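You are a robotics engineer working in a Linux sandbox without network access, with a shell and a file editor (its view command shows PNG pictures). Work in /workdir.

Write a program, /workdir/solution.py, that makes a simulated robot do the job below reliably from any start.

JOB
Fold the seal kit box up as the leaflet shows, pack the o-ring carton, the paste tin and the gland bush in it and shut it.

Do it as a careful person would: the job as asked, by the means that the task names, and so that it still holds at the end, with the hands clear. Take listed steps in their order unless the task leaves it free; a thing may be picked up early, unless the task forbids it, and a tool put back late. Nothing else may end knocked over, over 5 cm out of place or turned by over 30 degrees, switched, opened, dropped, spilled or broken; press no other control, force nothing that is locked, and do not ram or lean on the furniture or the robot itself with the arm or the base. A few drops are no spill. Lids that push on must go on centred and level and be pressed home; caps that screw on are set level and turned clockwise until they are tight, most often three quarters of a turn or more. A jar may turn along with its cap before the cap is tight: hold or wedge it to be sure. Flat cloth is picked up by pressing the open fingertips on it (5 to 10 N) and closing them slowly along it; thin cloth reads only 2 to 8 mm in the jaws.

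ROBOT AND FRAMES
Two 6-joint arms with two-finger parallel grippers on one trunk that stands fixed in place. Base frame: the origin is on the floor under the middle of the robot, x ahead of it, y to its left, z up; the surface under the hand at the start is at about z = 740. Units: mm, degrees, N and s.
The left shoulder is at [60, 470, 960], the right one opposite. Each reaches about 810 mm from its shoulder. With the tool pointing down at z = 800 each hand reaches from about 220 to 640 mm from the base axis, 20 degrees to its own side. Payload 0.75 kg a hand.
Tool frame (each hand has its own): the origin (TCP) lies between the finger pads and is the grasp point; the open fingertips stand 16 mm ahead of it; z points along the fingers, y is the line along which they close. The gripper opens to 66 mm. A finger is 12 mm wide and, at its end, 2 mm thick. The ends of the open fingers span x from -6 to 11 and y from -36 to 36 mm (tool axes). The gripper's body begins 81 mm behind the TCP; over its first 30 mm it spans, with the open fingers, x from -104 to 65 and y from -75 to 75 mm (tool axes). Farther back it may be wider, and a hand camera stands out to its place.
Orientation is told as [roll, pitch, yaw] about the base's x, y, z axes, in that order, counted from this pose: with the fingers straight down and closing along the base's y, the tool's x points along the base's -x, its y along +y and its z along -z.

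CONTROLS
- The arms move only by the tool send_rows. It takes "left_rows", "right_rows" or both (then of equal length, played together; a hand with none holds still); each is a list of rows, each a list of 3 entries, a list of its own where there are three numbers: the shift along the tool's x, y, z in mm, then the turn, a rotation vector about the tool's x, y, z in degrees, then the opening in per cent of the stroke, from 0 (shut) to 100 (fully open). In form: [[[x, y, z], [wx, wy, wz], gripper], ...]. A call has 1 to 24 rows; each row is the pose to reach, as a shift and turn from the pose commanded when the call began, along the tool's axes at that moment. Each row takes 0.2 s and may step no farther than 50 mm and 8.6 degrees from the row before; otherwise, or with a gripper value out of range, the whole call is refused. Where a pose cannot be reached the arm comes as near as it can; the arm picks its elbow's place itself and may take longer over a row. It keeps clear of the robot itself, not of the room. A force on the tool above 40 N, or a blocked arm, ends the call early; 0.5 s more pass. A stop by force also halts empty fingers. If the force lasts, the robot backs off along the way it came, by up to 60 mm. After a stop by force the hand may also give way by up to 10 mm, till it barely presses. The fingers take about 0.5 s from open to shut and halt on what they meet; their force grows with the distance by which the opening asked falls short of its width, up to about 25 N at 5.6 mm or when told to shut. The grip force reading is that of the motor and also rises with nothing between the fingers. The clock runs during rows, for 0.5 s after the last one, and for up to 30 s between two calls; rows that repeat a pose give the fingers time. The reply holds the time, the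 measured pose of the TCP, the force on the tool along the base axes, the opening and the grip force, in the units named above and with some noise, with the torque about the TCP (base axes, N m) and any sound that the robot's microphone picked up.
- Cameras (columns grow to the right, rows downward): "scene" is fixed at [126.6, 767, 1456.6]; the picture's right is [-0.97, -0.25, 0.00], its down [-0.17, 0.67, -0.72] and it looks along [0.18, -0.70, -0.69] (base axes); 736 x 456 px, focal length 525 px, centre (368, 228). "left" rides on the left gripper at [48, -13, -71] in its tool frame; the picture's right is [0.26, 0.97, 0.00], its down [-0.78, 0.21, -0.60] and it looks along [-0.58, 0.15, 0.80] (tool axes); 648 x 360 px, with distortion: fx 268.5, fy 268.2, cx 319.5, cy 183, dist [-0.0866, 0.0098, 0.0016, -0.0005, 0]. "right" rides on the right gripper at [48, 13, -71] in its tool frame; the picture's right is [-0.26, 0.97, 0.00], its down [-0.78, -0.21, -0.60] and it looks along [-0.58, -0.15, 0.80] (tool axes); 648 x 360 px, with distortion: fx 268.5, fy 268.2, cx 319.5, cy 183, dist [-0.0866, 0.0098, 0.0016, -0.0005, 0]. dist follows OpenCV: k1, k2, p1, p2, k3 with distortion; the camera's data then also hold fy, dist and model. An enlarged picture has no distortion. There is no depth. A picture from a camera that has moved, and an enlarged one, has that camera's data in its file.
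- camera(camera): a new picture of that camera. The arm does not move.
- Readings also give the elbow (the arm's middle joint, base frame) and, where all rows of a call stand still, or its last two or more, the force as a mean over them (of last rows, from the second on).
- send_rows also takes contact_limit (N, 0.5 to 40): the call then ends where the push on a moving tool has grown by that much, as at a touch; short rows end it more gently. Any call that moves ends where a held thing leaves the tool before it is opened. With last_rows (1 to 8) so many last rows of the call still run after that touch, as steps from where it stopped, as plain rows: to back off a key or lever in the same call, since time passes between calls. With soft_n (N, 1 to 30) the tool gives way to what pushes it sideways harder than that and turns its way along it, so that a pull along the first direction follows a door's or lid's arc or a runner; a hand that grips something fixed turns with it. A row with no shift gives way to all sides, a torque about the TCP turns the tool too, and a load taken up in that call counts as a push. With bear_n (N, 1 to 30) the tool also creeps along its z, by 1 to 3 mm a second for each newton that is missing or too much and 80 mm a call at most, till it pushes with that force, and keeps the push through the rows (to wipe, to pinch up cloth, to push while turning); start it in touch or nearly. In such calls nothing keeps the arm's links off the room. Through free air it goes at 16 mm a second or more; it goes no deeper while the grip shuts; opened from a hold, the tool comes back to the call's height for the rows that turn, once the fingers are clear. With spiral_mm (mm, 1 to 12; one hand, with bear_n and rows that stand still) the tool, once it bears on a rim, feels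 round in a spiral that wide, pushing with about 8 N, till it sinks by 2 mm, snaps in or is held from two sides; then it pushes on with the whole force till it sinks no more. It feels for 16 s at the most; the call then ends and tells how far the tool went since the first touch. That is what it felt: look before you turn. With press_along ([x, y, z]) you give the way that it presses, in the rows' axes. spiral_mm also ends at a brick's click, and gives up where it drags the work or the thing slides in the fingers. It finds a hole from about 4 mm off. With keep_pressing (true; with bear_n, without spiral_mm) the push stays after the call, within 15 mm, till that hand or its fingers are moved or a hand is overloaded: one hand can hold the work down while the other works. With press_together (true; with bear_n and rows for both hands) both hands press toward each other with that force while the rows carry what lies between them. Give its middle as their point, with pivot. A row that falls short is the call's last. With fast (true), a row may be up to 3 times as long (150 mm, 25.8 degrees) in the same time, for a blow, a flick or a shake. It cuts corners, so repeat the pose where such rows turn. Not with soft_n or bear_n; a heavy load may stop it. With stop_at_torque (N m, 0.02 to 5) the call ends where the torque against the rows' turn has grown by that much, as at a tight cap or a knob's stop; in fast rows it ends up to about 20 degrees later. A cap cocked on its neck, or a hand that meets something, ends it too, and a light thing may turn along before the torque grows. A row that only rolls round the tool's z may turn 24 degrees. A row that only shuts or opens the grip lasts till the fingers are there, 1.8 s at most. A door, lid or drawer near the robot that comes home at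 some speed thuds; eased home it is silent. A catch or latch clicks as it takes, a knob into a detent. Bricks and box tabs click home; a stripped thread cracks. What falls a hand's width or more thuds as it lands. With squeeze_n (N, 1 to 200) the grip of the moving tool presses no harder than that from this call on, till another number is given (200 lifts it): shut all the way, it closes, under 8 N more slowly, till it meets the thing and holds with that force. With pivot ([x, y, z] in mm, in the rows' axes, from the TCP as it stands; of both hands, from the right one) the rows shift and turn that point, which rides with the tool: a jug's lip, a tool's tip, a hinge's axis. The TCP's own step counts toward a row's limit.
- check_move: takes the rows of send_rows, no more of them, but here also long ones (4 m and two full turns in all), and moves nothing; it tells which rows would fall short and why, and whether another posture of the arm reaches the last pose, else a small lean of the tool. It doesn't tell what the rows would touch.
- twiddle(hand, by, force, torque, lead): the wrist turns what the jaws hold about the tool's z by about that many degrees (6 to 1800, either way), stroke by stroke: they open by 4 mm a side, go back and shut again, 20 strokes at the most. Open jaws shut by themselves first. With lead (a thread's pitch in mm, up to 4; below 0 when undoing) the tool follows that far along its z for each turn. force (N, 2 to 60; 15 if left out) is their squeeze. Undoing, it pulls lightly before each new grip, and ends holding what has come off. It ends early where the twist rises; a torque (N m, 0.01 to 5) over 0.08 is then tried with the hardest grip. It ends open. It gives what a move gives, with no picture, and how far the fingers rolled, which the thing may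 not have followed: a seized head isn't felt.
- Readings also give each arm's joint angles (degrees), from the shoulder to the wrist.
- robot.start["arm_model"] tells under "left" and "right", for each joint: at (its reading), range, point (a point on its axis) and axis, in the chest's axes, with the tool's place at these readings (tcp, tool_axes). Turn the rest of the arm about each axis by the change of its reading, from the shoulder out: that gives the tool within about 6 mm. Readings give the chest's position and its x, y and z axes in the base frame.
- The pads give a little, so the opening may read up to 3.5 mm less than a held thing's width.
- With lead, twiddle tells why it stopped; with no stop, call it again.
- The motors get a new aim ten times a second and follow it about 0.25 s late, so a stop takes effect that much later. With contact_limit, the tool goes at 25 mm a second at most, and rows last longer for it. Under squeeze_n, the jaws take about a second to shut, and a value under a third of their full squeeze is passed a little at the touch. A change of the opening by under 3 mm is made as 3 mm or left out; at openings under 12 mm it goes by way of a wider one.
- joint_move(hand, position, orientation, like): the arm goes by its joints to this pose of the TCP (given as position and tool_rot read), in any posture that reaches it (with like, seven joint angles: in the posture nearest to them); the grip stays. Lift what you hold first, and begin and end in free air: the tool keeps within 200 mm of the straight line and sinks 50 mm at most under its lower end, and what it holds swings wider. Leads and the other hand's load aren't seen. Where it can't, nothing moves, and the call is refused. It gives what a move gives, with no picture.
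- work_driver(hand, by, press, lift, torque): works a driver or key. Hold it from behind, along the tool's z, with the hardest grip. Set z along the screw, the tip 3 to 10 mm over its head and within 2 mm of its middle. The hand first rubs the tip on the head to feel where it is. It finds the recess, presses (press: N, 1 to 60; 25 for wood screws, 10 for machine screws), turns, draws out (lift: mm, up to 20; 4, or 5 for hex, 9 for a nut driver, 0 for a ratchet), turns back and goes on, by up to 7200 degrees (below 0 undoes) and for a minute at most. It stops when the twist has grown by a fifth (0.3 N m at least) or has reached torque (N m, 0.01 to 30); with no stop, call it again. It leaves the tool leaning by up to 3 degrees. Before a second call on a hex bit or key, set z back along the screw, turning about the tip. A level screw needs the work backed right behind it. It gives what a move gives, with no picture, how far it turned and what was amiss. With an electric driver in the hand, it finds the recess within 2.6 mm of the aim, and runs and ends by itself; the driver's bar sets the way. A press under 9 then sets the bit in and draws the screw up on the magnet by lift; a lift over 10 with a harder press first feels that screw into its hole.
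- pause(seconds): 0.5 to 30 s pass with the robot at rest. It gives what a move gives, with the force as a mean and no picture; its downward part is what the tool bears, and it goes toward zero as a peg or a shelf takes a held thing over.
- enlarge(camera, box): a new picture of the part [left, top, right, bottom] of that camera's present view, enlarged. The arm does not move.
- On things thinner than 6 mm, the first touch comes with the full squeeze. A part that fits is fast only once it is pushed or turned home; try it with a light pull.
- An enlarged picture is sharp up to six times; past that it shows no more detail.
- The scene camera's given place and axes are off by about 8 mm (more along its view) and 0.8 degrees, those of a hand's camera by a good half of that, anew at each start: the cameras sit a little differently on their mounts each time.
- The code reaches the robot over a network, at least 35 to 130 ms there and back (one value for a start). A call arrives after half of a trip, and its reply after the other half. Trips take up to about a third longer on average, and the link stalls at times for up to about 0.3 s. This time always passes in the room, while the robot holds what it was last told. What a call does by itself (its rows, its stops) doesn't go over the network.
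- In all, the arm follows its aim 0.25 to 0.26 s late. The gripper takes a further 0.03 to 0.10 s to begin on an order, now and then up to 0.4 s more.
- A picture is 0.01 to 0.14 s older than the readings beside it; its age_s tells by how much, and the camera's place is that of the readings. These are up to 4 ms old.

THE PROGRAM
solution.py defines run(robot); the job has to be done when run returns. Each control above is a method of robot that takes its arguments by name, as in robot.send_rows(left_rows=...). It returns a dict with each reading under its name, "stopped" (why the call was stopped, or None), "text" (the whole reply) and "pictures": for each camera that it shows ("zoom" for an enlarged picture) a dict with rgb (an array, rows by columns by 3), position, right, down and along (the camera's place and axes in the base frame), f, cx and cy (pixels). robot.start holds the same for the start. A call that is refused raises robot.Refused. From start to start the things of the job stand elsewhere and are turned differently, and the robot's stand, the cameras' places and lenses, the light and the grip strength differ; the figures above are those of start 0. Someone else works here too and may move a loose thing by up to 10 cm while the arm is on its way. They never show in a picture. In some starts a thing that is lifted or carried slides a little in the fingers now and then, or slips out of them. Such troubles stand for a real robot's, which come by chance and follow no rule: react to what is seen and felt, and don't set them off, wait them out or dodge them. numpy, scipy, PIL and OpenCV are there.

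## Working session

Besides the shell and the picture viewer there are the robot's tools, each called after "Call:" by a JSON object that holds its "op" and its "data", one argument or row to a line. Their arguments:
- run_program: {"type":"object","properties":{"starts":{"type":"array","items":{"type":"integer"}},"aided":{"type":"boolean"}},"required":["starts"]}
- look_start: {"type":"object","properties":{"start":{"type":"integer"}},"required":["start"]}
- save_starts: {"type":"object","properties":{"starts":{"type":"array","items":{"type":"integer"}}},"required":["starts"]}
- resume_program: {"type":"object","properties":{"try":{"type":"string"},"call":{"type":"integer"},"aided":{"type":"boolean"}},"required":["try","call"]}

Start 0 reads:
t: 0.0
left_position: [375.3, 182.7, 991.9]
left_tool_rot: [0.8, 1.0, -0.3]
left_contact_force: [-0.1, -0.3, 0.1]
left_torque: [0.06, -0.01, -0.03]
left_width: 66.0
left_gripper_force: 0.1
left_joint angles: [42.3, 14.8, 0.0, 83.5, 0.1, 83.0, 42.0]
left_elbow: [159.0, 380.2, 1235.0]
right_position: [362.1, -207.7, 1054.6]
right_tool_rot: [-0.7, 1.0, 0.2]
right_contact_force: [-0.3, -0.3, -0.3]
right_torque: [-0.02, -0.02, -0.02]
right_width: 66.0
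right_gripper_force: 0.1
right_joint angles: [40.9, 8.8, 0.0, 79.9, 0.1, 92.6, 40.7]
right_elbow: [139.1, -401.9, 1246.9]
chest position: [0.0, 0.1, 960.0]
chest axes: [[1.0, -0.0002, 0.0], [0.0002, 1.0, 0.0], [0.0, 0.0, 1.0]]
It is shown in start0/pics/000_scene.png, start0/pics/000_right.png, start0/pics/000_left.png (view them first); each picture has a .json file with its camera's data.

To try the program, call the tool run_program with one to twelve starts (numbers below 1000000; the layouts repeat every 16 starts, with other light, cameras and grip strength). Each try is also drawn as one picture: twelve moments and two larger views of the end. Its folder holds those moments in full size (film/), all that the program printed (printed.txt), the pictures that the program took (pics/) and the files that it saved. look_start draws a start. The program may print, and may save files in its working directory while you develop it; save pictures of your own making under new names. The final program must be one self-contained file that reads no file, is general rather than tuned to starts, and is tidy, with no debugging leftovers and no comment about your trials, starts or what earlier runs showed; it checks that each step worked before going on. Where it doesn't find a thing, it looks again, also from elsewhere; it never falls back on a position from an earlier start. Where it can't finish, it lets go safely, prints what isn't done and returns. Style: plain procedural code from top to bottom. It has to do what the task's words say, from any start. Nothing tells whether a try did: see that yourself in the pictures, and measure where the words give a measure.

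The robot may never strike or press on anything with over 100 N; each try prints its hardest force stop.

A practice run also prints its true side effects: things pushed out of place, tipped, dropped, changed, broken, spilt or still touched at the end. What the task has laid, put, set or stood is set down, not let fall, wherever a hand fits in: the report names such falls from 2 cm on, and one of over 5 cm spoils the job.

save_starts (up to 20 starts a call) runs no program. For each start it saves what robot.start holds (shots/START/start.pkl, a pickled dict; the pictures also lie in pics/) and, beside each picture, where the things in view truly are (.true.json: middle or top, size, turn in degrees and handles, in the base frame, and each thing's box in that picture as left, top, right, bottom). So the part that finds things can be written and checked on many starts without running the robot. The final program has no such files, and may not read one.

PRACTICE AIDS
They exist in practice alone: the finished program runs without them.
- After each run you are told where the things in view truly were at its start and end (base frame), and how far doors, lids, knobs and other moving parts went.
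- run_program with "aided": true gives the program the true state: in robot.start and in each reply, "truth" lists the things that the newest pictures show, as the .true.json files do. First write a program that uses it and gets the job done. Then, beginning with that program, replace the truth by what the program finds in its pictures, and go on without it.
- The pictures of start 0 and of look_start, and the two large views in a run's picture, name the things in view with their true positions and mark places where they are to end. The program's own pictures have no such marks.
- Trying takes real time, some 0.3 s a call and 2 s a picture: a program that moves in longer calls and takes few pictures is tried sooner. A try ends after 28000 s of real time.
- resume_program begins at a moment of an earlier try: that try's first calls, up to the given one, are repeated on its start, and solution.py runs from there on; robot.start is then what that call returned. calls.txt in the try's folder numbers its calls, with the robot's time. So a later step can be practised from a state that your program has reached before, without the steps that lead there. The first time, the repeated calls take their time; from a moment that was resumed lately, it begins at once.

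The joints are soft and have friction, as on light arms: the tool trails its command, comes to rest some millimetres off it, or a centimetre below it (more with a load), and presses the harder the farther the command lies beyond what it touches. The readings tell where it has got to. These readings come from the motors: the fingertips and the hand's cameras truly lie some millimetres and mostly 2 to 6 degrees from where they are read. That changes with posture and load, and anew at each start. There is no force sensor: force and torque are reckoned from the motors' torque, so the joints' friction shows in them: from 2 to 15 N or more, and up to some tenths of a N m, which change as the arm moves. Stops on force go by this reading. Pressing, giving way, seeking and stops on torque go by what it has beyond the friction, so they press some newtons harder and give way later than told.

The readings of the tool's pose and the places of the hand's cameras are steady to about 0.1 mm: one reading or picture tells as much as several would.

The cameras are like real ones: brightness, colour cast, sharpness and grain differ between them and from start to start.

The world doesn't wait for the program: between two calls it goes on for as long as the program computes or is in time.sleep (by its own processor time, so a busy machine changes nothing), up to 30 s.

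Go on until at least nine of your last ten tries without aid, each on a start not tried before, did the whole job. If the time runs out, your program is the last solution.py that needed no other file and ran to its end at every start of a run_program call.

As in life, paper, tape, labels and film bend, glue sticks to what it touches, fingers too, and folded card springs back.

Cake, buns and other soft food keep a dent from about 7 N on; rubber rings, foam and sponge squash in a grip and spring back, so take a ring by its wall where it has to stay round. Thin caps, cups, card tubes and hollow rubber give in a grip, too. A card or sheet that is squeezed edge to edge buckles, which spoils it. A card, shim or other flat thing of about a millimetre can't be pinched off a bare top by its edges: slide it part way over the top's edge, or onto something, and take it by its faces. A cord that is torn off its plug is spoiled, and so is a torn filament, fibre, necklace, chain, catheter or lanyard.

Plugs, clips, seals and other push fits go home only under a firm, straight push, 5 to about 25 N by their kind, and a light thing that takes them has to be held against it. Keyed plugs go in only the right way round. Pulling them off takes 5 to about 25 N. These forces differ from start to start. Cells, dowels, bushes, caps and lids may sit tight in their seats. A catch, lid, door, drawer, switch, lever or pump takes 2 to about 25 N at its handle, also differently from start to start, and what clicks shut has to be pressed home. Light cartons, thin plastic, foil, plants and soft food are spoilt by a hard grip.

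```bash
cd /workdir; ls -laR . | head -60; cat start0/pics/*.json; nproc; python3 -c "import numpy, scipy, cv2, PIL; print(numpy.__version__, scipy.__version__, cv2.__version__, PIL.__version__)"
```

```text
.:
total 16
drwxr-xr-x  4 agent agent 4096 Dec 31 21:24 .
drwxr-xr-x 22 root  root  4096 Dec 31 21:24 ..
drwxr-xr-x  2 agent agent 4096 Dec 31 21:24 pics
drwxr-xr-x  3 agent agent 4096 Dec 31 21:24 start0

./pics:
total 8
drwxr-xr-x 2 agent agent 4096 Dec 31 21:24 .
drwxr-xr-x 4 agent agent 4096 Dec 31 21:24 ..

./start0:
total 12
drwxr-xr-x 3 agent agent 4096 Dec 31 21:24 .
drwxr-xr-x 4 agent agent 4096 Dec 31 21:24 ..
drwxr-xr-x 2 agent agent 4096 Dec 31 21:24 pics

./start0/pics:
total 1124
drwxr-xr-x 2 agent agent   4096 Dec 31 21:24 .
drwxr-xr-x 3 agent agent   4096 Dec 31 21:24 ..
-rw-r--r-- 1 agent agent    274 Jan  1  1970 000_left.json
-rw-r--r-- 1 agent agent 276618 Jan  1  1970 000_left.png
-rw-r--r-- 1 agent agent    277 Jan  1  1970 000_right.json
-rw-r--r-- 1 agent agent 312516 Jan  1  1970 000_right.png
-rw-r--r-- 1 agent agent    196 Jan  1  1970 000_scene.json
-rw-r--r-- 1 agent agent 532989 Jan  1  1970 000_scene.png
{"position": [329.6, 169.8, 1062.5], "right": [-0.2501, 0.9681, 0.0189], "down": [0.786, 0.1916, 0.5879], "along": [0.5655, 0.1619, -0.8087], "f": 268.5, "cx": 319.5, "cy": 183.0, "fy": 268.2, "dist": [-0.0866, 0.0098, 0.0016, -0.0005, 0], "model": "radial", "age_s": 0.028}{"position": [316.7, -194.2, 1124.9], "right": [0.2541, 0.967, -0.0156], "down": [0.7856, -0.1969, 0.5866], "along": [0.5641, -0.1614, -0.8098], "f": 268.5, "cx": 319.5, "cy": 183.0, "fy": 268.2, "dist": [-0.0866, 0.0098, 0.0016, -0.0005, 0], "model": "radial", "age_s": 0.025}{"position": [126.6, 767.0, 1456.6], "right": [-0.9683, -0.2498, 0.0], "down": [-0.1721, 0.6671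, -0.7248], "along": [0.1811, -0.7018, -0.689], "f": 525.1, "cx": 368.0, "cy": 228.0, "age_s": 0.086}2
2.3.5 1.16.1 4.12.0 12.3.0
```

View /workdir/start0/pics/000_scene.png

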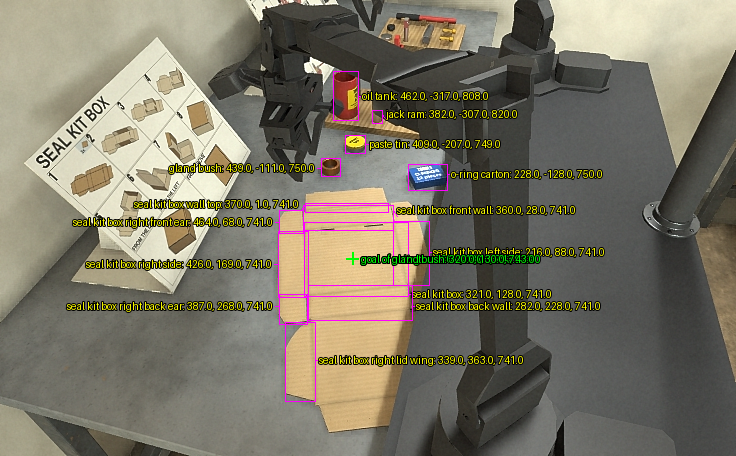

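View /workdir/start0/pics/000_right.png

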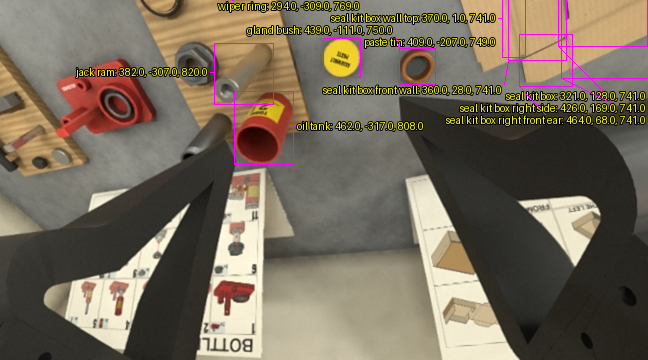

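View /workdir/start0/pics/000_left.png

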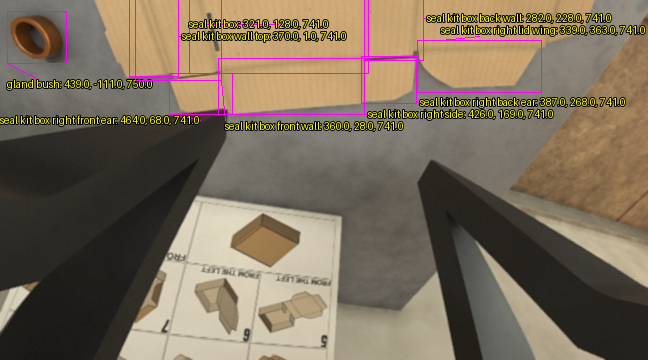

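Call:
{"op": "save_starts", "data": {
  "starts": [0,1,2,3,4,5,6,7,8,9,10,11,12,13,14,15]
}}

```text
shots/0: start.pkl, pics/000_scene.true.json, pics/000_right.true.json, pics/000_left.true.json
shots/1: start.pkl, pics/000_scene.true.json, pics/000_right.true.json, pics/000_left.true.json
shots/2: start.pkl, pics/000_scene.true.json, pics/000_right.true.json, pics/000_left.true.json
shots/3: start.pkl, pics/000_scene.true.json, pics/000_right.true.json, pics/000_left.true.json
shots/4: start.pkl, pics/000_scene.true.json, pics/000_right.true.json, pics/000_left.true.json
shots/5: start.pkl, pics/000_scene.true.json, pics/000_right.true.json, pics/000_left.true.json
shots/6: start.pkl, pics/000_scene.true.json, pics/000_right.true.json, pics/000_left.true.json
shots/7: start.pkl, pics/000_scene.true.json, pics/000_right.true.json, pics/000_left.true.json
shots/8: start.pkl, pics/000_scene.true.json, pics/000_right.true.json, pics/000_left.true.json
shots/9: start.pkl, pics/000_scene.true.json, pics/000_right.true.json, pics/000_left.true.json
shots/10: start.pkl, pics/000_scene.true.json, pics/000_right.true.json, pics/000_left.true.json
shots/11: start.pkl, pics/000_scene.true.json, pics/000_right.true.json, pics/000_left.true.json
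shots/12: start.pkl, pics/000_scene.true.json, pics/000_right.true.json, pics/000_left.true.json
shots/13: start.pkl, pics/000_scene.true.json, pics/000_right.true.json, pics/000_left.true.json
shots/14: start.pkl, pics/000_scene.true.json, pics/000_right.true.json, pics/000_left.true.json
shots/15: start.pkl, pics/000_scene.true.json, pics/000_right.true.json, pics/000_left.true.json
```

```bash
cd /workdir; ls -R shots | head -30; cat shots/0/pics/*scene*.true.json; python3 -c "
import pickle
d=pickle.load(open('shots/0/start.pkl','rb'))
for k,v in d.items():
    if k!='pictures': print(k, v)
print(d['pictures'].keys(), d['pictures']['left'].keys())
"
```

```text
shots:
0
1
10
11
12
13
14
15
2
3
4
5
6
7
8
9

shots/0:
pics
start.pkl

shots/0/pics:
000_left.json
000_left.png
000_left.true.json
000_right.json
000_right.png
000_right.true.json
000_scene.json
{"time_s": 0.0, "things": [{"name": "seal kit box", "centre": [321.0, 128.0, 741.0], "size": [173.0, 163.0, 3.0], "yaw": 21.0, "tilt": 0, "foot_top_z": [740.0, 743.0], "box": [304, 222, 408, 296]}, {"name": "o-ring carton", "centre": [228.0, -128.0, 750.0], "size": [70.0, 50.0, 20.0], "yaw": -150.0, "tilt": 0, "foot_top_z": [740.0, 760.0], "box": [408, 164, 447, 190]}, {"name": "seal kit box inside", "top": [320.0, 130.0, 743.0], "size": [146.0, 126.0], "yaw": 21.0}, {"name": "paste tin", "centre": [409.0, -207.0, 749.0], "size": [48.0, 46.0, 19.0], "yaw": -119.0, "tilt": 0, "foot_top_z": [740.0, 759.0], "box": [345, 135, 365, 153]}, {"name": "gland bush", "centre": [439.0, -111.0, 750.0], "size": [42.0, 42.0, 20.0], "yaw": 134.0, "tilt": 0, "foot_top_z": [740.0, 760.0], "box": [321, 158, 340, 176]}, {"name": "jack ram", "centre": [382.0, -307.0, 820.0], "size": [24.0, 24.0, 149.0], "yaw": -90.0, "tilt": 0, "foot_top_z":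 [746.0, 895.0], "box": [372, 110, 382, 123]}, {"name": "seal kit box right side", "centre": [426.0, 169.0, 741.0], "moves": "turns", "axis": [0.36, -0.93, 0.0], "pivot": [402.0, 159.0, 741.0], "now": 0.0, "shut_open": [90.0, 0.0], "box": [278, 231, 308, 297]}, {"name": "seal kit box right back ear", "centre": [387.0, 268.0, 741.0], "handles": [[375.0, 287.0, 741.0]], "moves": "turns", "axis": [0.93, 0.36, 0.0], "pivot": [398.0, 242.0, 741.0], "now": 0.0, "shut_open": [90.0, 0.0], "box": [279, 294, 307, 324]}, {"name": "seal kit box back wall", "centre": [282.0, 228.0, 741.0], "moves": "turns", "axis": [0.93, 0.36, 0.0], "pivot": [291.0, 204.0, 741.0], "now": -0.0, "shut_open": [90.0, 0.0], "box": [308, 285, 412, 320]}, {"name": "oil tank", "centre": [462.0, -317.0, 808.0], "size": [56.0, 56.0, 100.0], "yaw": -90.0, "tilt": 0, "foot_top_z": [758.0, 858.0], "box": [333, 71, 358, 120]}, {"name": "seal kit box right front ear", "centre": [464.0, 68.0, 741.0], "handles": [[468.0, 46.0, 741.0]], "moves": "turns", "axis": [-0.93, -0.36, 0.0], "pivot": [454.0, 96.0, 741.0], "now": -0.0, "shut_open": [90.0, 0.0], "box": [279, 210, 303, 233]}, {"name": "seal kit box front wall", "centre": [360.0, 28.0, 741.0], "moves": "turns", "axis": [-0.93, -0.36, 0.0], "pivot": [350.0, 52.0, 741.0], "now": -0.0, "shut_open": [90.0, 0.0], "box": [303, 205, 393, 230]}, {"name": "seal kit box wall top", "centre": [370.0, 1.0, 741.0], "moves": "turns", "axis": [-0.93, -0.36, 0.0], "pivot": [369.0, 5.0, 741.0], "now": -0.0, "shut_open": [90.0, 0.0], "box": [305, 203, 388, 212]}, {"name": "wiper ring", "centre": [294.0, -309.0, 769.0], "size": [35.0, 35.0, 6.0], "yaw": -90.0, "tilt": 0, "foot_top_z": [766.0, 772.0]}, {"name": "seal kit box right lid wing", "centre": [339.0, 363.0, 741.0], "handles":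 [[349.0, 380.0, 741.0]], "moves": "turns", "axis": [0.36, -0.93, 0.0], "pivot": [322.0, 353.0, 741.0], "now": 0.0, "shut_open": [90.0, 0.0], "box": [285, 322, 315, 401]}, {"name": "seal kit box left side", "centre": [216.0, 88.0, 741.0], "moves": "turns", "axis": [-0.36, 0.93, 0.0], "pivot": [240.0, 97.0, 741.0], "now": 0.0, "shut_open": [90.0, 0.0], "box": [393, 221, 429, 285]}]}stopped None
text t: 0.0
left_position: [375.3, 182.7, 991.9]
left_tool_rot: [0.8, 1.0, -0.3]
left_contact_force: [-0.1, -0.3, 0.1]
left_torque: [0.06, -0.01, -0.03]
left_width: 66.0
left_gripper_force: 0.1
left_joint angles: [42.3, 14.8, 0.0, 83.5, 0.1, 83.0, 42.0]
left_elbow: [159.0, 380.2, 1235.0]
right_position: [362.1, -207.7, 1054.6]
right_tool_rot: [-0.7, 1.0, 0.2]
right_contact_force: [-0.3, -0.3, -0.3]
right_torque: [-0.02, -0.02, -0.02]
right_width: 66.0
right_gripper_force: 0.1
right_joint angles: [40.9, 8.8, 0.0, 79.9, 0.1, 92.6, 40.7]
right_elbow: [139.1, -401.9, 1246.9]
chest position: [0.0, 0.1, 960.0]
chest axes: [[1.0, -0.0002, 0.0], [0.0002, 1.0, 0.0], [0.0, 0.0, 1.0]]
t 0.0
left_position [375.3, 182.7, 991.9]
left_tool_rot [0.8, 1.0, -0.3]
left_contact_force [-0.1, -0.3, 0.1]
left_torque [0.06, -0.01, -0.03]
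left_width 66.0
left_gripper_force 0.1
left_joint angles [42.3, 14.8, 0.0, 83.5, 0.1, 83.0, 42.0]
left_elbow [159.0, 380.2, 1235.0]
right_position [362.1, -207.7, 1054.6]
right_tool_rot [-0.7, 1.0, 0.2]
right_contact_force [-0.3, -0.3, -0.3]
right_torque [-0.02, -0.02, -0.02]
right_width 66.0
right_gripper_force 0.1
right_joint angles [40.9, 8.8, 0.0, 79.9, 0.1, 92.6, 40.7]
right_elbow [139.1, -401.9, 1246.9]
chest position [0.0, 0.1, 960.0]
chest axes [[1.0, -0.0002, 0.0], [0.0002, 1.0, 0.0], [0.0, 0.0, 1.0]]
arm_model {'left': {'at': [42.34, 14.82, 0.0, 83.48, 0.06, 83.02, 42.02], 'range': [[-175.0, 175.0], [-104.0, 70.0], [0.0, 0.0], [2.0, 178.0], [-175.0, 175.0], [-105.0, 126.0], [-175.0, 175.0]], 'point': [[60.0, 470.0, -48.0], [60.0, 470.0, 0.0], [60.0, 470.0, 0.0], [159.3, 379.6, 274.8], [305.6, 246.3, 246.0], [378.7, 179.6, 231.5], [376.9, 181.2, 126.8]], 'axis': [[0.0, 0.0, -1.0], [0.6735, 0.7392, 0.0], [0.0, 0.0, 0.0], [0.6735, 0.7392, 0.0], [-0.7315, 0.6664, 0.1442], [0.6734, 0.7393, -0.001], [0.0176, -0.0147, 0.9997]], 'slides': [False, False, False, False, False, False, False], 'tcp': [375.3, 182.6, 31.8], 'tool_axes': [[-0.9998, 0.0044, 0.0169], [0.0047, 0.9999, 0.0146], [-0.0168, 0.0147, -0.9998]]}, 'right': {'at': [40.92, 8.77, 0.0, 79.92, 0.14, 92.58, 40.7], 'range': [[-175.0, 175.0], [-104.0, 70.0], [0.0, 0.0], [2.0, 178.0], [-175.0, 175.0], [-105.0, 126.0], [-175.0, 175.0]], 'point': [[60.0, -470.0, -48.1], [60.0, -470.0, 0.0], [60.0, -470.0, 0.0], [139.0, -401.5, 287.4], [290.1, -270.5, 292.0], [365.6, -205.0, 294.3], [363.7, -206.3, 189.5]], 'axis': [[0.0, 0.0, 1.0], [-0.6551, 0.7556, 0.0], [0.0, 0.0, 0.0], [-0.6551, 0.7556, 0.0], [0.7554, 0.6549, 0.0228], [-0.6551, 0.7555, 0.0025], [-0.0184, -0.0127, -0.9998]], 'slides': [False, False, False, False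, False, False, False], 'tcp': [362.0, -207.6, 94.6], 'tool_axes': [[-0.9998, -0.0031, 0.0176], [-0.0033, 0.9999, -0.0126], [-0.0176, -0.0127, -0.9998]]}}
dict_keys(['scene', 'right', 'left']) dict_keys(['position', 'right', 'down', 'along', 'f', 'cx', 'cy', 'fy', 'dist', 'model', 'age_s', 'rgb'])
```

```bash
cd /workdir; mkdir -p tmp; python3 -c "
from PIL import Image
for g in range(4):
    W=Image.new('RGB',(736*2,456*2))
    for i in range(4):
        W.paste(Image.open(f'shots/{g*4+i}/pics/000_scene.png'),((i%2)*736,(i//2)*456))
    W.save(f'tmp/scenes{g}.png')
import json
for s in range(16):
    d={}
    for c in ['scene','left','right']:
        for t in json.load(open(f'shots/{s}/pics/000_{c}.true.json'))['things']: d[t['name']]=t
    print(s, [(n, d[n]['centre'], d[n]['size'], d[n]['yaw']) for n in ['seal kit box','o-ring carton','paste tin','gland bush'] if n in d])
print(set(d))
"
```

```text
0 [('seal kit box', [321.0, 128.0, 741.0], [173.0, 163.0, 3.0], 21.0), ('o-ring carton', [228.0, -128.0, 750.0], [70.0, 50.0, 20.0], -150.0), ('paste tin', [409.0, -207.0, 749.0], [48.0, 46.0, 19.0], -119.0), ('gland bush', [439.0, -111.0, 750.0], [42.0, 42.0, 20.0], 134.0)]
1 [('seal kit box', [305.0, 217.0, 741.0], [173.0, 163.0, 3.0], 31.0), ('o-ring carton', [258.0, -134.0, 750.0], [70.0, 50.0, 20.0], -31.0), ('paste tin', [469.0, -13.0, 749.0], [48.0, 46.0, 19.0], -44.0), ('gland bush', [492.0, -104.0, 750.0], [42.0, 42.0, 20.0], -167.0)]
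2 [('seal kit box', [367.0, 116.0, 741.0], [173.0, 163.0, 3.0], 32.0), ('o-ring carton', [477.0, -101.0, 750.0], [70.0, 50.0, 20.0], -79.0), ('paste tin', [578.0, -107.0, 749.0], [48.0, 46.0, 19.0], -140.0), ('gland bush', [300.0, -82.0, 750.0], [42.0, 42.0, 20.0], -5.0)]
3 [('seal kit box', [387.0, 79.0, 741.0], [173.0, 163.0, 3.0], -1.0), ('o-ring carton', [402.0, -280.0, 750.0], [70.0, 50.0, 20.0], 81.0), ('paste tin', [345.0, -177.0, 749.0], [48.0, 46.0, 19.0], 2.0), ('gland bush', [680.0, -222.0, 750.0], [42.0, 42.0, 20.0], 92.0)]
4 [('seal kit box', [290.0, 115.0, 741.0], [173.0, 163.0, 3.0], 13.0), ('o-ring carton', [437.0, -105.0, 750.0], [70.0, 50.0, 20.0], -169.0), ('paste tin', [241.0, -223.0, 749.0], [48.0, 46.0, 19.0], 2.0), ('gland bush', [380.0, -261.0, 750.0], [42.0, 42.0, 20.0], 134.0)]
5 [('seal kit box', [399.0, 102.0, 741.0], [173.0, 163.0, 3.0], 16.0), ('o-ring carton', [274.0, -108.0, 750.0], [70.0, 50.0, 20.0], 17.0), ('paste tin', [496.0, -179.0, 749.0], [48.0, 46.0, 19.0], -55.0), ('gland bush', [637.0, -136.0, 750.0], [42.0, 42.0, 20.0], -26.0)]
6 [('seal kit box', [297.0, 114.0, 741.0], [173.0, 163.0, 3.0], 22.0), ('o-ring carton', [232.0, -237.0, 750.0], [70.0, 50.0, 20.0], 16.0), ('paste tin', [366.0, -128.0, 749.0], [48.0, 46.0, 19.0], 112.0), ('gland bush', [326.0, -233.0, 750.0], [42.0, 42.0, 20.0], 139.0)]
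7 [('seal kit box', [370.0, 237.0, 741.0], [173.0, 163.0, 3.0], -4.0), ('o-ring carton', [361.0, -25.0, 750.0], [70.0, 50.0, 20.0], 69.0), ('paste tin', [570.0, -27.0, 749.0], [48.0, 46.0, 19.0], -74.0), ('gland bush', [451.0, -92.0, 750.0], [42.0, 42.0, 20.0], -108.0)]
8 [('seal kit box', [327.0, 69.0, 741.0], [173.0, 163.0, 3.0], 11.0), ('o-ring carton', [529.0, -208.0, 750.0], [70.0, 50.0, 20.0], 18.0), ('paste tin', [356.0, -185.0, 749.0], [48.0, 46.0, 19.0], -154.0), ('gland bush', [249.0, -192.0, 750.0], [42.0, 42.0, 20.0], -139.0)]
9 [('seal kit box', [432.0, 154.0, 741.0], [173.0, 163.0, 3.0], -6.0), ('o-ring carton', [434.0, -125.0, 750.0], [70.0, 50.0, 20.0], 94.0), ('paste tin', [294.0, -25.0, 749.0], [48.0, 46.0, 19.0], 124.0), ('gland bush', [618.0, -99.0, 750.0], [42.0, 42.0, 20.0], -25.0)]
10 [('seal kit box', [325.0, 134.0, 741.0], [173.0, 163.0, 3.0], 11.0), ('o-ring carton', [391.0, -115.0, 750.0], [70.0, 50.0, 20.0], -22.0), ('paste tin', [417.0, -201.0, 749.0], [48.0, 46.0, 19.0], -70.0), ('gland bush', [538.0, -41.0, 750.0], [42.0, 42.0, 20.0], 58.0)]
11 [('seal kit box', [429.0, 153.0, 741.0], [173.0, 163.0, 3.0], 0.0), ('o-ring carton', [336.0, -106.0, 750.0], [70.0, 50.0, 20.0], -105.0), ('paste tin', [562.0, -99.0, 749.0], [48.0, 46.0, 19.0], 111.0), ('gland bush', [432.0, -113.0, 750.0], [42.0, 42.0, 20.0], 32.0)]
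12 [('seal kit box', [312.0, 55.0, 741.0], [173.0, 163.0, 3.0], -3.0), ('o-ring carton', [492.0, -113.0, 750.0], [70.0, 50.0, 20.0], -86.0), ('paste tin', [343.0, -240.0, 749.0], [48.0, 46.0, 19.0], -52.0), ('gland bush', [261.0, -166.0, 750.0], [42.0, 42.0, 20.0], -93.0)]
13 [('seal kit box', [353.0, 116.0, 741.0], [173.0, 163.0, 3.0], 35.0), ('o-ring carton', [440.0, -203.0, 750.0], [70.0, 50.0, 20.0], 92.0), ('paste tin', [565.0, -158.0, 749.0], [48.0, 46.0, 19.0], 178.0), ('gland bush', [251.0, -144.0, 750.0], [42.0, 42.0, 20.0], -137.0)]
14 [('seal kit box', [400.0, 202.0, 741.0], [173.0, 163.0, 3.0], 26.0), ('o-ring carton', [377.0, -64.0, 750.0], [70.0, 50.0, 20.0], -127.0), ('paste tin', [477.0, -72.0, 749.0], [48.0, 46.0, 19.0], -98.0), ('gland bush', [516.0, 11.0, 750.0], [42.0, 42.0, 20.0], 177.0)]
15 [('seal kit box', [354.0, 189.0, 741.0], [173.0, 163.0, 3.0], -17.0), ('o-ring carton', [281.0, -55.0, 750.0], [70.0, 50.0, 20.0], 119.0), ('paste tin', [442.0, -172.0, 749.0], [48.0, 46.0, 19.0], 145.0), ('gland bush', [302.0, -160.0, 750.0], [42.0, 42.0, 20.0], 80.0)]
{'seal kit box left side', 'seal kit box front wall', 'o-ring carton', 'paste tin', 'seal kit box inside', 'seal kit box left back ear', 'jack ram', 'seal kit box right front ear', 'seal kit box left front ear', 'gland bush', 'seal kit box right side', 'seal kit box right back ear', 'seal kit box back wall', 'seal kit box wall top', 'wiper ring', 'seal kit box'}
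```

View /workdir/tmp/scenes0.png

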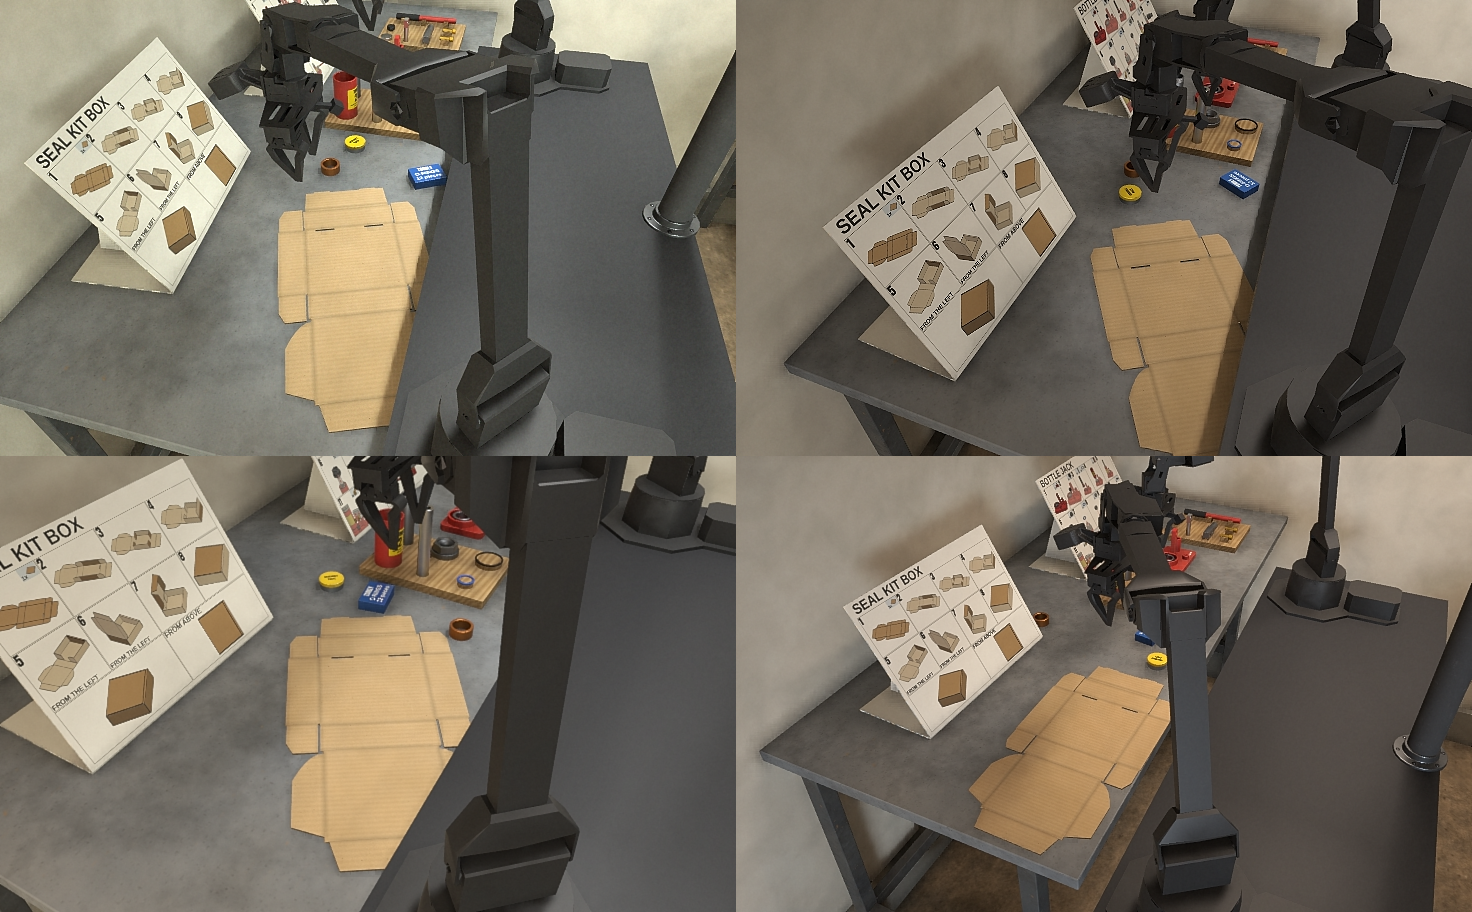

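View /workdir/tmp/scenes1.png

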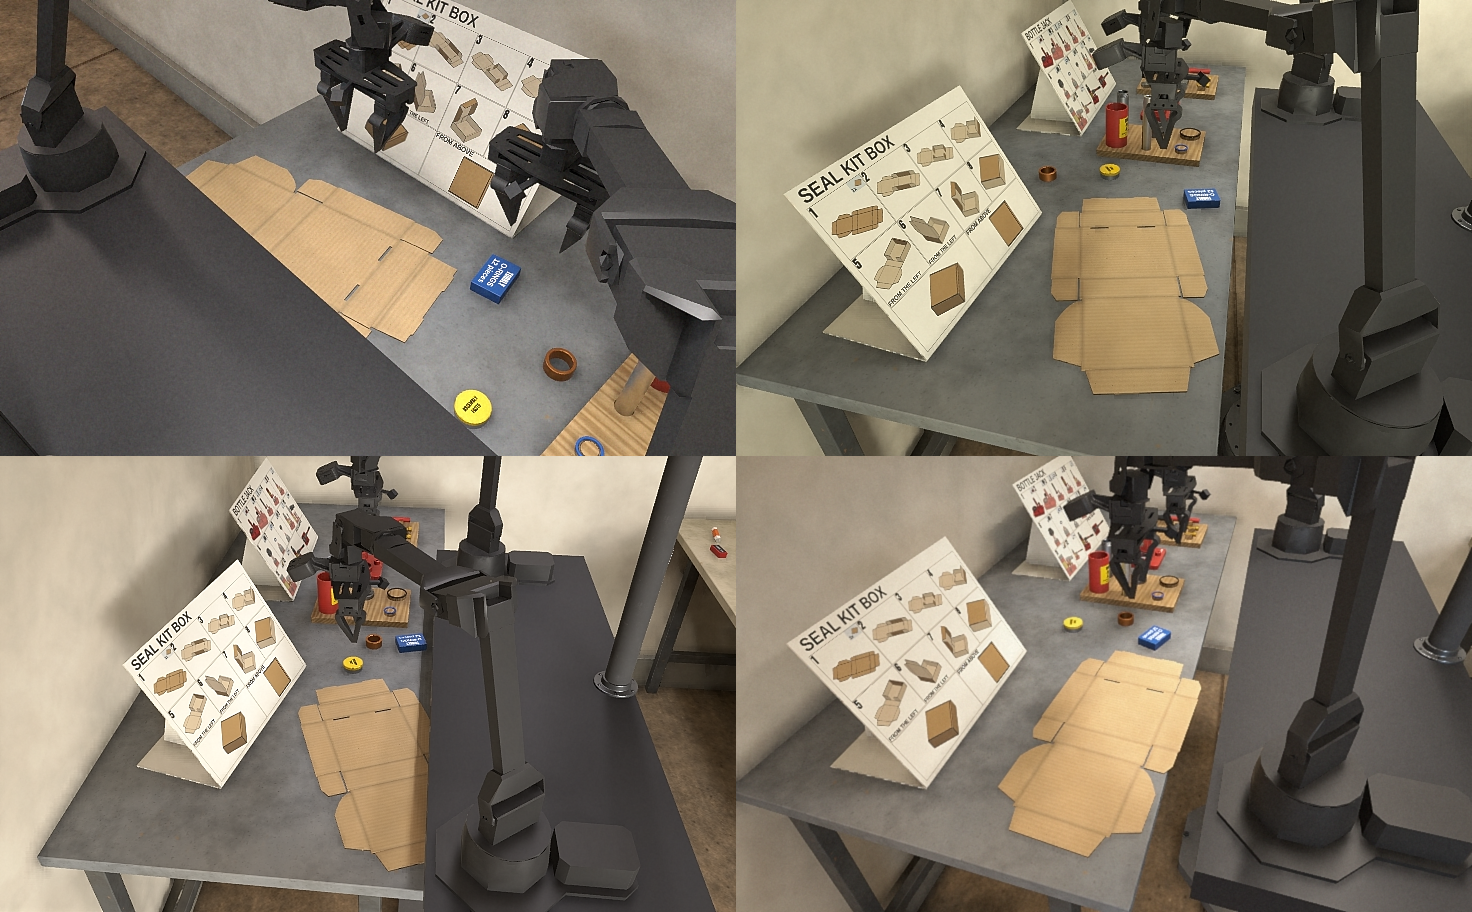

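```bash
cd /workdir; cat > solution.py <<'EOF'
import numpy as np
def run(robot):
    for t in robot.start.get("truth", []): print(t)
    for box in ([370,10,520,100],[470,40,600,130],[360,70,490,160],[430,90,570,180],[350,110,510,210]):
        r = robot.enlarge(camera="scene", box=box)
    print(r["text"])
EOF
cat > tmp/s5.py <<'EOF'
import numpy as np
def run(robot):
    for t in robot.start.get("truth", []): print(t)
    for box in ([60,195,170,265],[120,155,230,225],[180,110,290,180],[90,245,200,315],[140,200,250,270],[200,150,310,220],[160,250,270,320],[220,190,330,260]):
        r = robot.enlarge(camera="scene", box=box)
    print(r["text"])
EOF
cp tmp/s5.py solution.py
```

```text
(no output)
```

Call:
{"op": "run_program", "data": {
  "starts": [5],
  "aided": true
}}

```text
start 5: the program ran to its end; ended at 1 s after 8 calls; force stops 0; side effects: none; picture: runs/002_start5/film.png
truly, at the start (base frame, mm): seal kit box middle [399.0, 102.0, 741.0], turned 16.0 degrees; o-ring carton middle [274.0, -108.0, 750.0], turned 17.0 degrees; seal kit box inside top [398.0, 104.0, 743.0], turned 16.0 degrees; paste tin middle [496.0, -179.0, 749.0], turned -55.0 degrees; gland bush middle [637.0, -136.0, 750.0], turned -26.0 degrees; jack ram middle [432.0, -307.0, 820.0], turned -90.0 degrees; wiper ring middle [344.0, -309.0, 769.0], turned -90.0 degrees; oil tank middle [512.0, -317.0, 808.0], turned -90.0 degrees; seal kit box left side middle [291.0, 72.0, 741.0], turned to 0.0 degrees (shut 90.0, open 0.0); seal kit box inner wall middle [443.0, -56.0, 741.0], turned to -0.0 degrees (shut 90.0, open 0.0); seal kit box back wall middle [370.0, 206.0, 741.0], turned to -0.0 degrees (shut 90.0, open 0.0); seal kit box left back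 ear middle [262.0, 175.0, 741.0], turned to 0.0 degrees (shut 90.0, open 0.0); seal kit box wall top middle [436.0, -29.0, 741.0], turned to -0.0 degrees (shut 90.0, open 0.0); seal kit box left front ear middle [320.0, -31.0, 741.0], turned to -0.0 degrees (shut 90.0, open 0.0); seal kit box front wall middle [428.0, -1.0, 741.0], turned to -0.0 degrees (shut 90.0, open 0.0); jack parts board middle [424.0, -359.0, 755.0], turned -90.0 degrees
truly, at the end (base frame, mm): seal kit box middle [399.0, 102.0, 741.0], turned 16.0 degrees; o-ring carton middle [274.0, -108.0, 750.0], turned 17.0 degrees; seal kit box inside top [398.0, 104.0, 743.0], turned 16.0 degrees; paste tin middle [496.0, -179.0, 749.0], turned -55.0 degrees; gland bush middle [637.0, -136.0, 750.0], turned -26.0 degrees; jack ram middle [432.0, -307.0, 820.0], turned -90.0 degrees; wiper ring middle [344.0, -309.0, 769.0], turned -90.0 degrees; oil tank middle [512.0, -317.0, 808.0], turned -90.0 degrees; seal kit box left side middle [291.0, 72.0, 741.0], turned to 0.0 degrees (shut 90.0, open 0.0); seal kit box inner wall middle [443.0, -56.0, 741.0], turned to -0.0 degrees (shut 90.0, open 0.0); seal kit box back wall middle [370.0, 206.0, 741.0], turned to -0.0 degrees (shut 90.0, open 0.0); seal kit box left back ear middle [262.0, 175.0, 741.0], turned to 0.0 degrees (shut 90.0, open 0.0); seal kit box wall top middle [436.0, -29.0, 741.0], turned to -0.0 degrees (shut 90.0, open 0.0); seal kit box left front ear middle [320.0, -31.0, 741.0], turned to -0.0 degrees (shut 90.0, open 0.0); seal kit box front wall middle [428.0, -1.0, 741.0], turned to -0.0 degrees (shut 90.0, open 0.0); jack parts board middle [424.0, -359.0, 755.0], turned -90.0 degrees
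truly, parts that move: seal kit box left side turns from 90 (shut) to 0 (open) degrees: 0 at the start, 0 to 0 on the way, 0 at the end; seal kit box inner wall turns from 90 (shut) to 0 (open) degrees: -0 at the start, -0 to -0 on the way, -0 at the end; seal kit box back wall turns from 90 (shut) to 0 (open) degrees: -0 at the start, -0 to -0 on the way, -0 at the end; seal kit box left back ear turns from 90 (shut) to 0 (open) degrees: 0 at the start, 0 to 0 on the way, 0 at the end; seal kit box wall top turns from 90 (shut) to 0 (open) degrees: -0 at the start, -0 to -0 on the way, -0 at the end; seal kit box left front ear turns from 90 (shut) to 0 (open) degrees: -0 at the start, -0 to -0 on the way, -0 at the end; seal kit box front wall turns from 90 (shut) to 0 (open) degrees: -0 at the start, -0 to -0 on the way, -0 at the end
4.0, -108.0, 750.0], 'size': [70.0, 50.0, 20.0], 'yaw': 17.0, 'tilt': 0, 'foot_top_z': [740.0, 760.0]}
{'name': 'seal kit box inside', 'top': [398.0, 104.0, 743.0], 'size': [146.0, 126.0], 'yaw': 16.0}
{'name': 'paste tin', 'centre': [496.0, -179.0, 749.0], 'size': [48.0, 46.0, 19.0], 'yaw': -55.0, 'tilt': 0, 'foot_top_z': [740.0, 759.0]}
{'name': 'gland bush', 'centre': [637.0, -136.0, 750.0], 'size': [42.0, 42.0, 20.0], 'yaw': -26.0, 'tilt': 0, 'foot_top_z': [740.0, 760.0]}
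{'name': 'jack ram', 'centre': [432.0, -307.0, 820.0], 'size': [24.0, 24.0, 149.0], 'yaw': -90.0, 'tilt': 0, 'foot_top_z': [746.0, 895.0]}
{'name': 'wiper ring', 'centre': [344.0, -309.0, 769.0], 'size': [35.0, 35.0, 6.0], 'yaw': -90.0, 'tilt': 0, 'foot_top_z': [766.0, 772.0]}
{'name': 'oil tank', 'centre': [512.0, -317.0, 808.0], 'size': [56.0, 56.0, 100.0], 'yaw': -90.0, 'tilt': 0, 'foot_top_z': [758.0, 858.0]}
{'name': 'seal kit box left side', 'centre': [291.0, 72.0, 741.0], 'moves': 'turns', 'axis': [-0.27, 0.96, 0.0], 'pivot': [315.0, 79.0, 741.0], 'now': 0.0, 'shut_open': [90.0, 0.0]}
{'name': 'seal kit box inner wall', 'centre': [443.0, -56.0, 741.0], 'handles': [[448.0, -73.0, 741.0]], 'moves': 'turns', 'axis': [-0.96, -0.27, 0.0], 'pivot': [436.0, -32.0, 741.0], 'now': -0.0, 'shut_open': [90.0, 0.0]}
{'name': 'seal kit box back wall', 'centre': [370.0, 206.0, 741.0], 'moves': 'turns', 'axis': [0.96, 0.27, 0.0], 'pivot': [377.0, 181.0, 741.0], 'now': -0.0, 'shut_open': [90.0, 0.0]}
{'name': 'seal kit box left back ear', 'centre': [262.0, 175.0, 741.0], 'handles': [[266.0, 199.0, 741.0]], 'moves': 'turns', 'axis': [0.96, 0.27, 0.0], 'pivot': [269.0, 147.0, 741.0], 'now': 0.0, 'shut_open': [90.0, 0.0]}
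{'name': 'seal kit box wall top', 'centre': [436.0, -29.0, 741.0], 'moves': 'turns', 'axis': [-0.96, -0.27, 0.0], 'pivot': [435.0, -25.0, 741.0], 'now': -0.0, 'shut_open': [90.0, 0.0]}
{'name': 'seal kit box left front ear', 'centre': [320.0, -31.0, 741.0], 'handles': [[336.0, -51.0, 741.0]], 'moves': 'turns', 'axis': [-0.96, -0.27, 0.0], 'pivot': [311.0, -3.0, 741.0], 'now': -0.0, 'shut_open': [90.0, 0.0]}
{'name': 'seal kit box front wall', 'centre': [428.0, -1.0, 741.0], 'moves': 'turns', 'axis': [-0.96, -0.27, 0.0], 'pivot': [421.0, 24.0, 741.0], 'now': -0.0, 'shut_open': [90.0, 0.0]}
{'name': 'jack parts board', 'centre': [424.0, -359.0, 755.0], 'size': [176.0, 260.0, 30.0], 'yaw': -90.0, 'tilt': 0, 'foot_top_z': [740.0, 769.0]}
6.51 times; it has an f, cx and cy of its own
```

```bash
cd /workdir; ls -R runs | head -50; python3 -c "
from PIL import Image
import glob
fs=sorted(glob.glob('runs/002_start5/pics/*zoom*.png'))
print(fs, Image.open(fs[0]).size)
w,h=Image.open(fs[0]).size
for g in range(2):
  W=Image.new('RGB',(w*2,h*2))
  for i,f in enumerate(fs[g*4:g*4+4]): W.paste(Image.open(f),((i%2)*w,(i//2)*h))
  W.save(f'tmp/leaf{g}.png')
"
```

```text
runs:
002_start5

runs/002_start5:
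calls.txt
film
film.png
pics
printed.txt
solution.py

runs/002_start5/film:
00_0s.png
01_0s.png
02_0s.png
03_0s.png
04_0s.png
05_0s.png
06_1s.png
07_1s.png
08_1s.png
09_1s.png
10_1s.png
11_1s.png

runs/002_start5/pics:
000_left.json
000_left.png
000_right.json
000_right.png
000_scene.json
000_scene.png
001_zoom.json
001_zoom.png
002_zoom.json
002_zoom.png
003_zoom.json
003_zoom.png
004_zoom.json
004_zoom.png
005_zoom.json
005_zoom.png
006_zoom.json
006_zoom.png
007_zoom.json
007_zoom.png
008_zoom.json
008_zoom.png
['runs/002_start5/pics/001_zoom.png', 'runs/002_start5/pics/002_zoom.png', 'runs/002_start5/pics/003_zoom.png', 'runs/002_start5/pics/004_zoom.png', 'runs/002_start5/pics/005_zoom.png', 'runs/002_start5/pics/006_zoom.png', 'runs/002_start5/pics/007_zoom.png', 'runs/002_start5/pics/008_zoom.png'] (736, 456)
```

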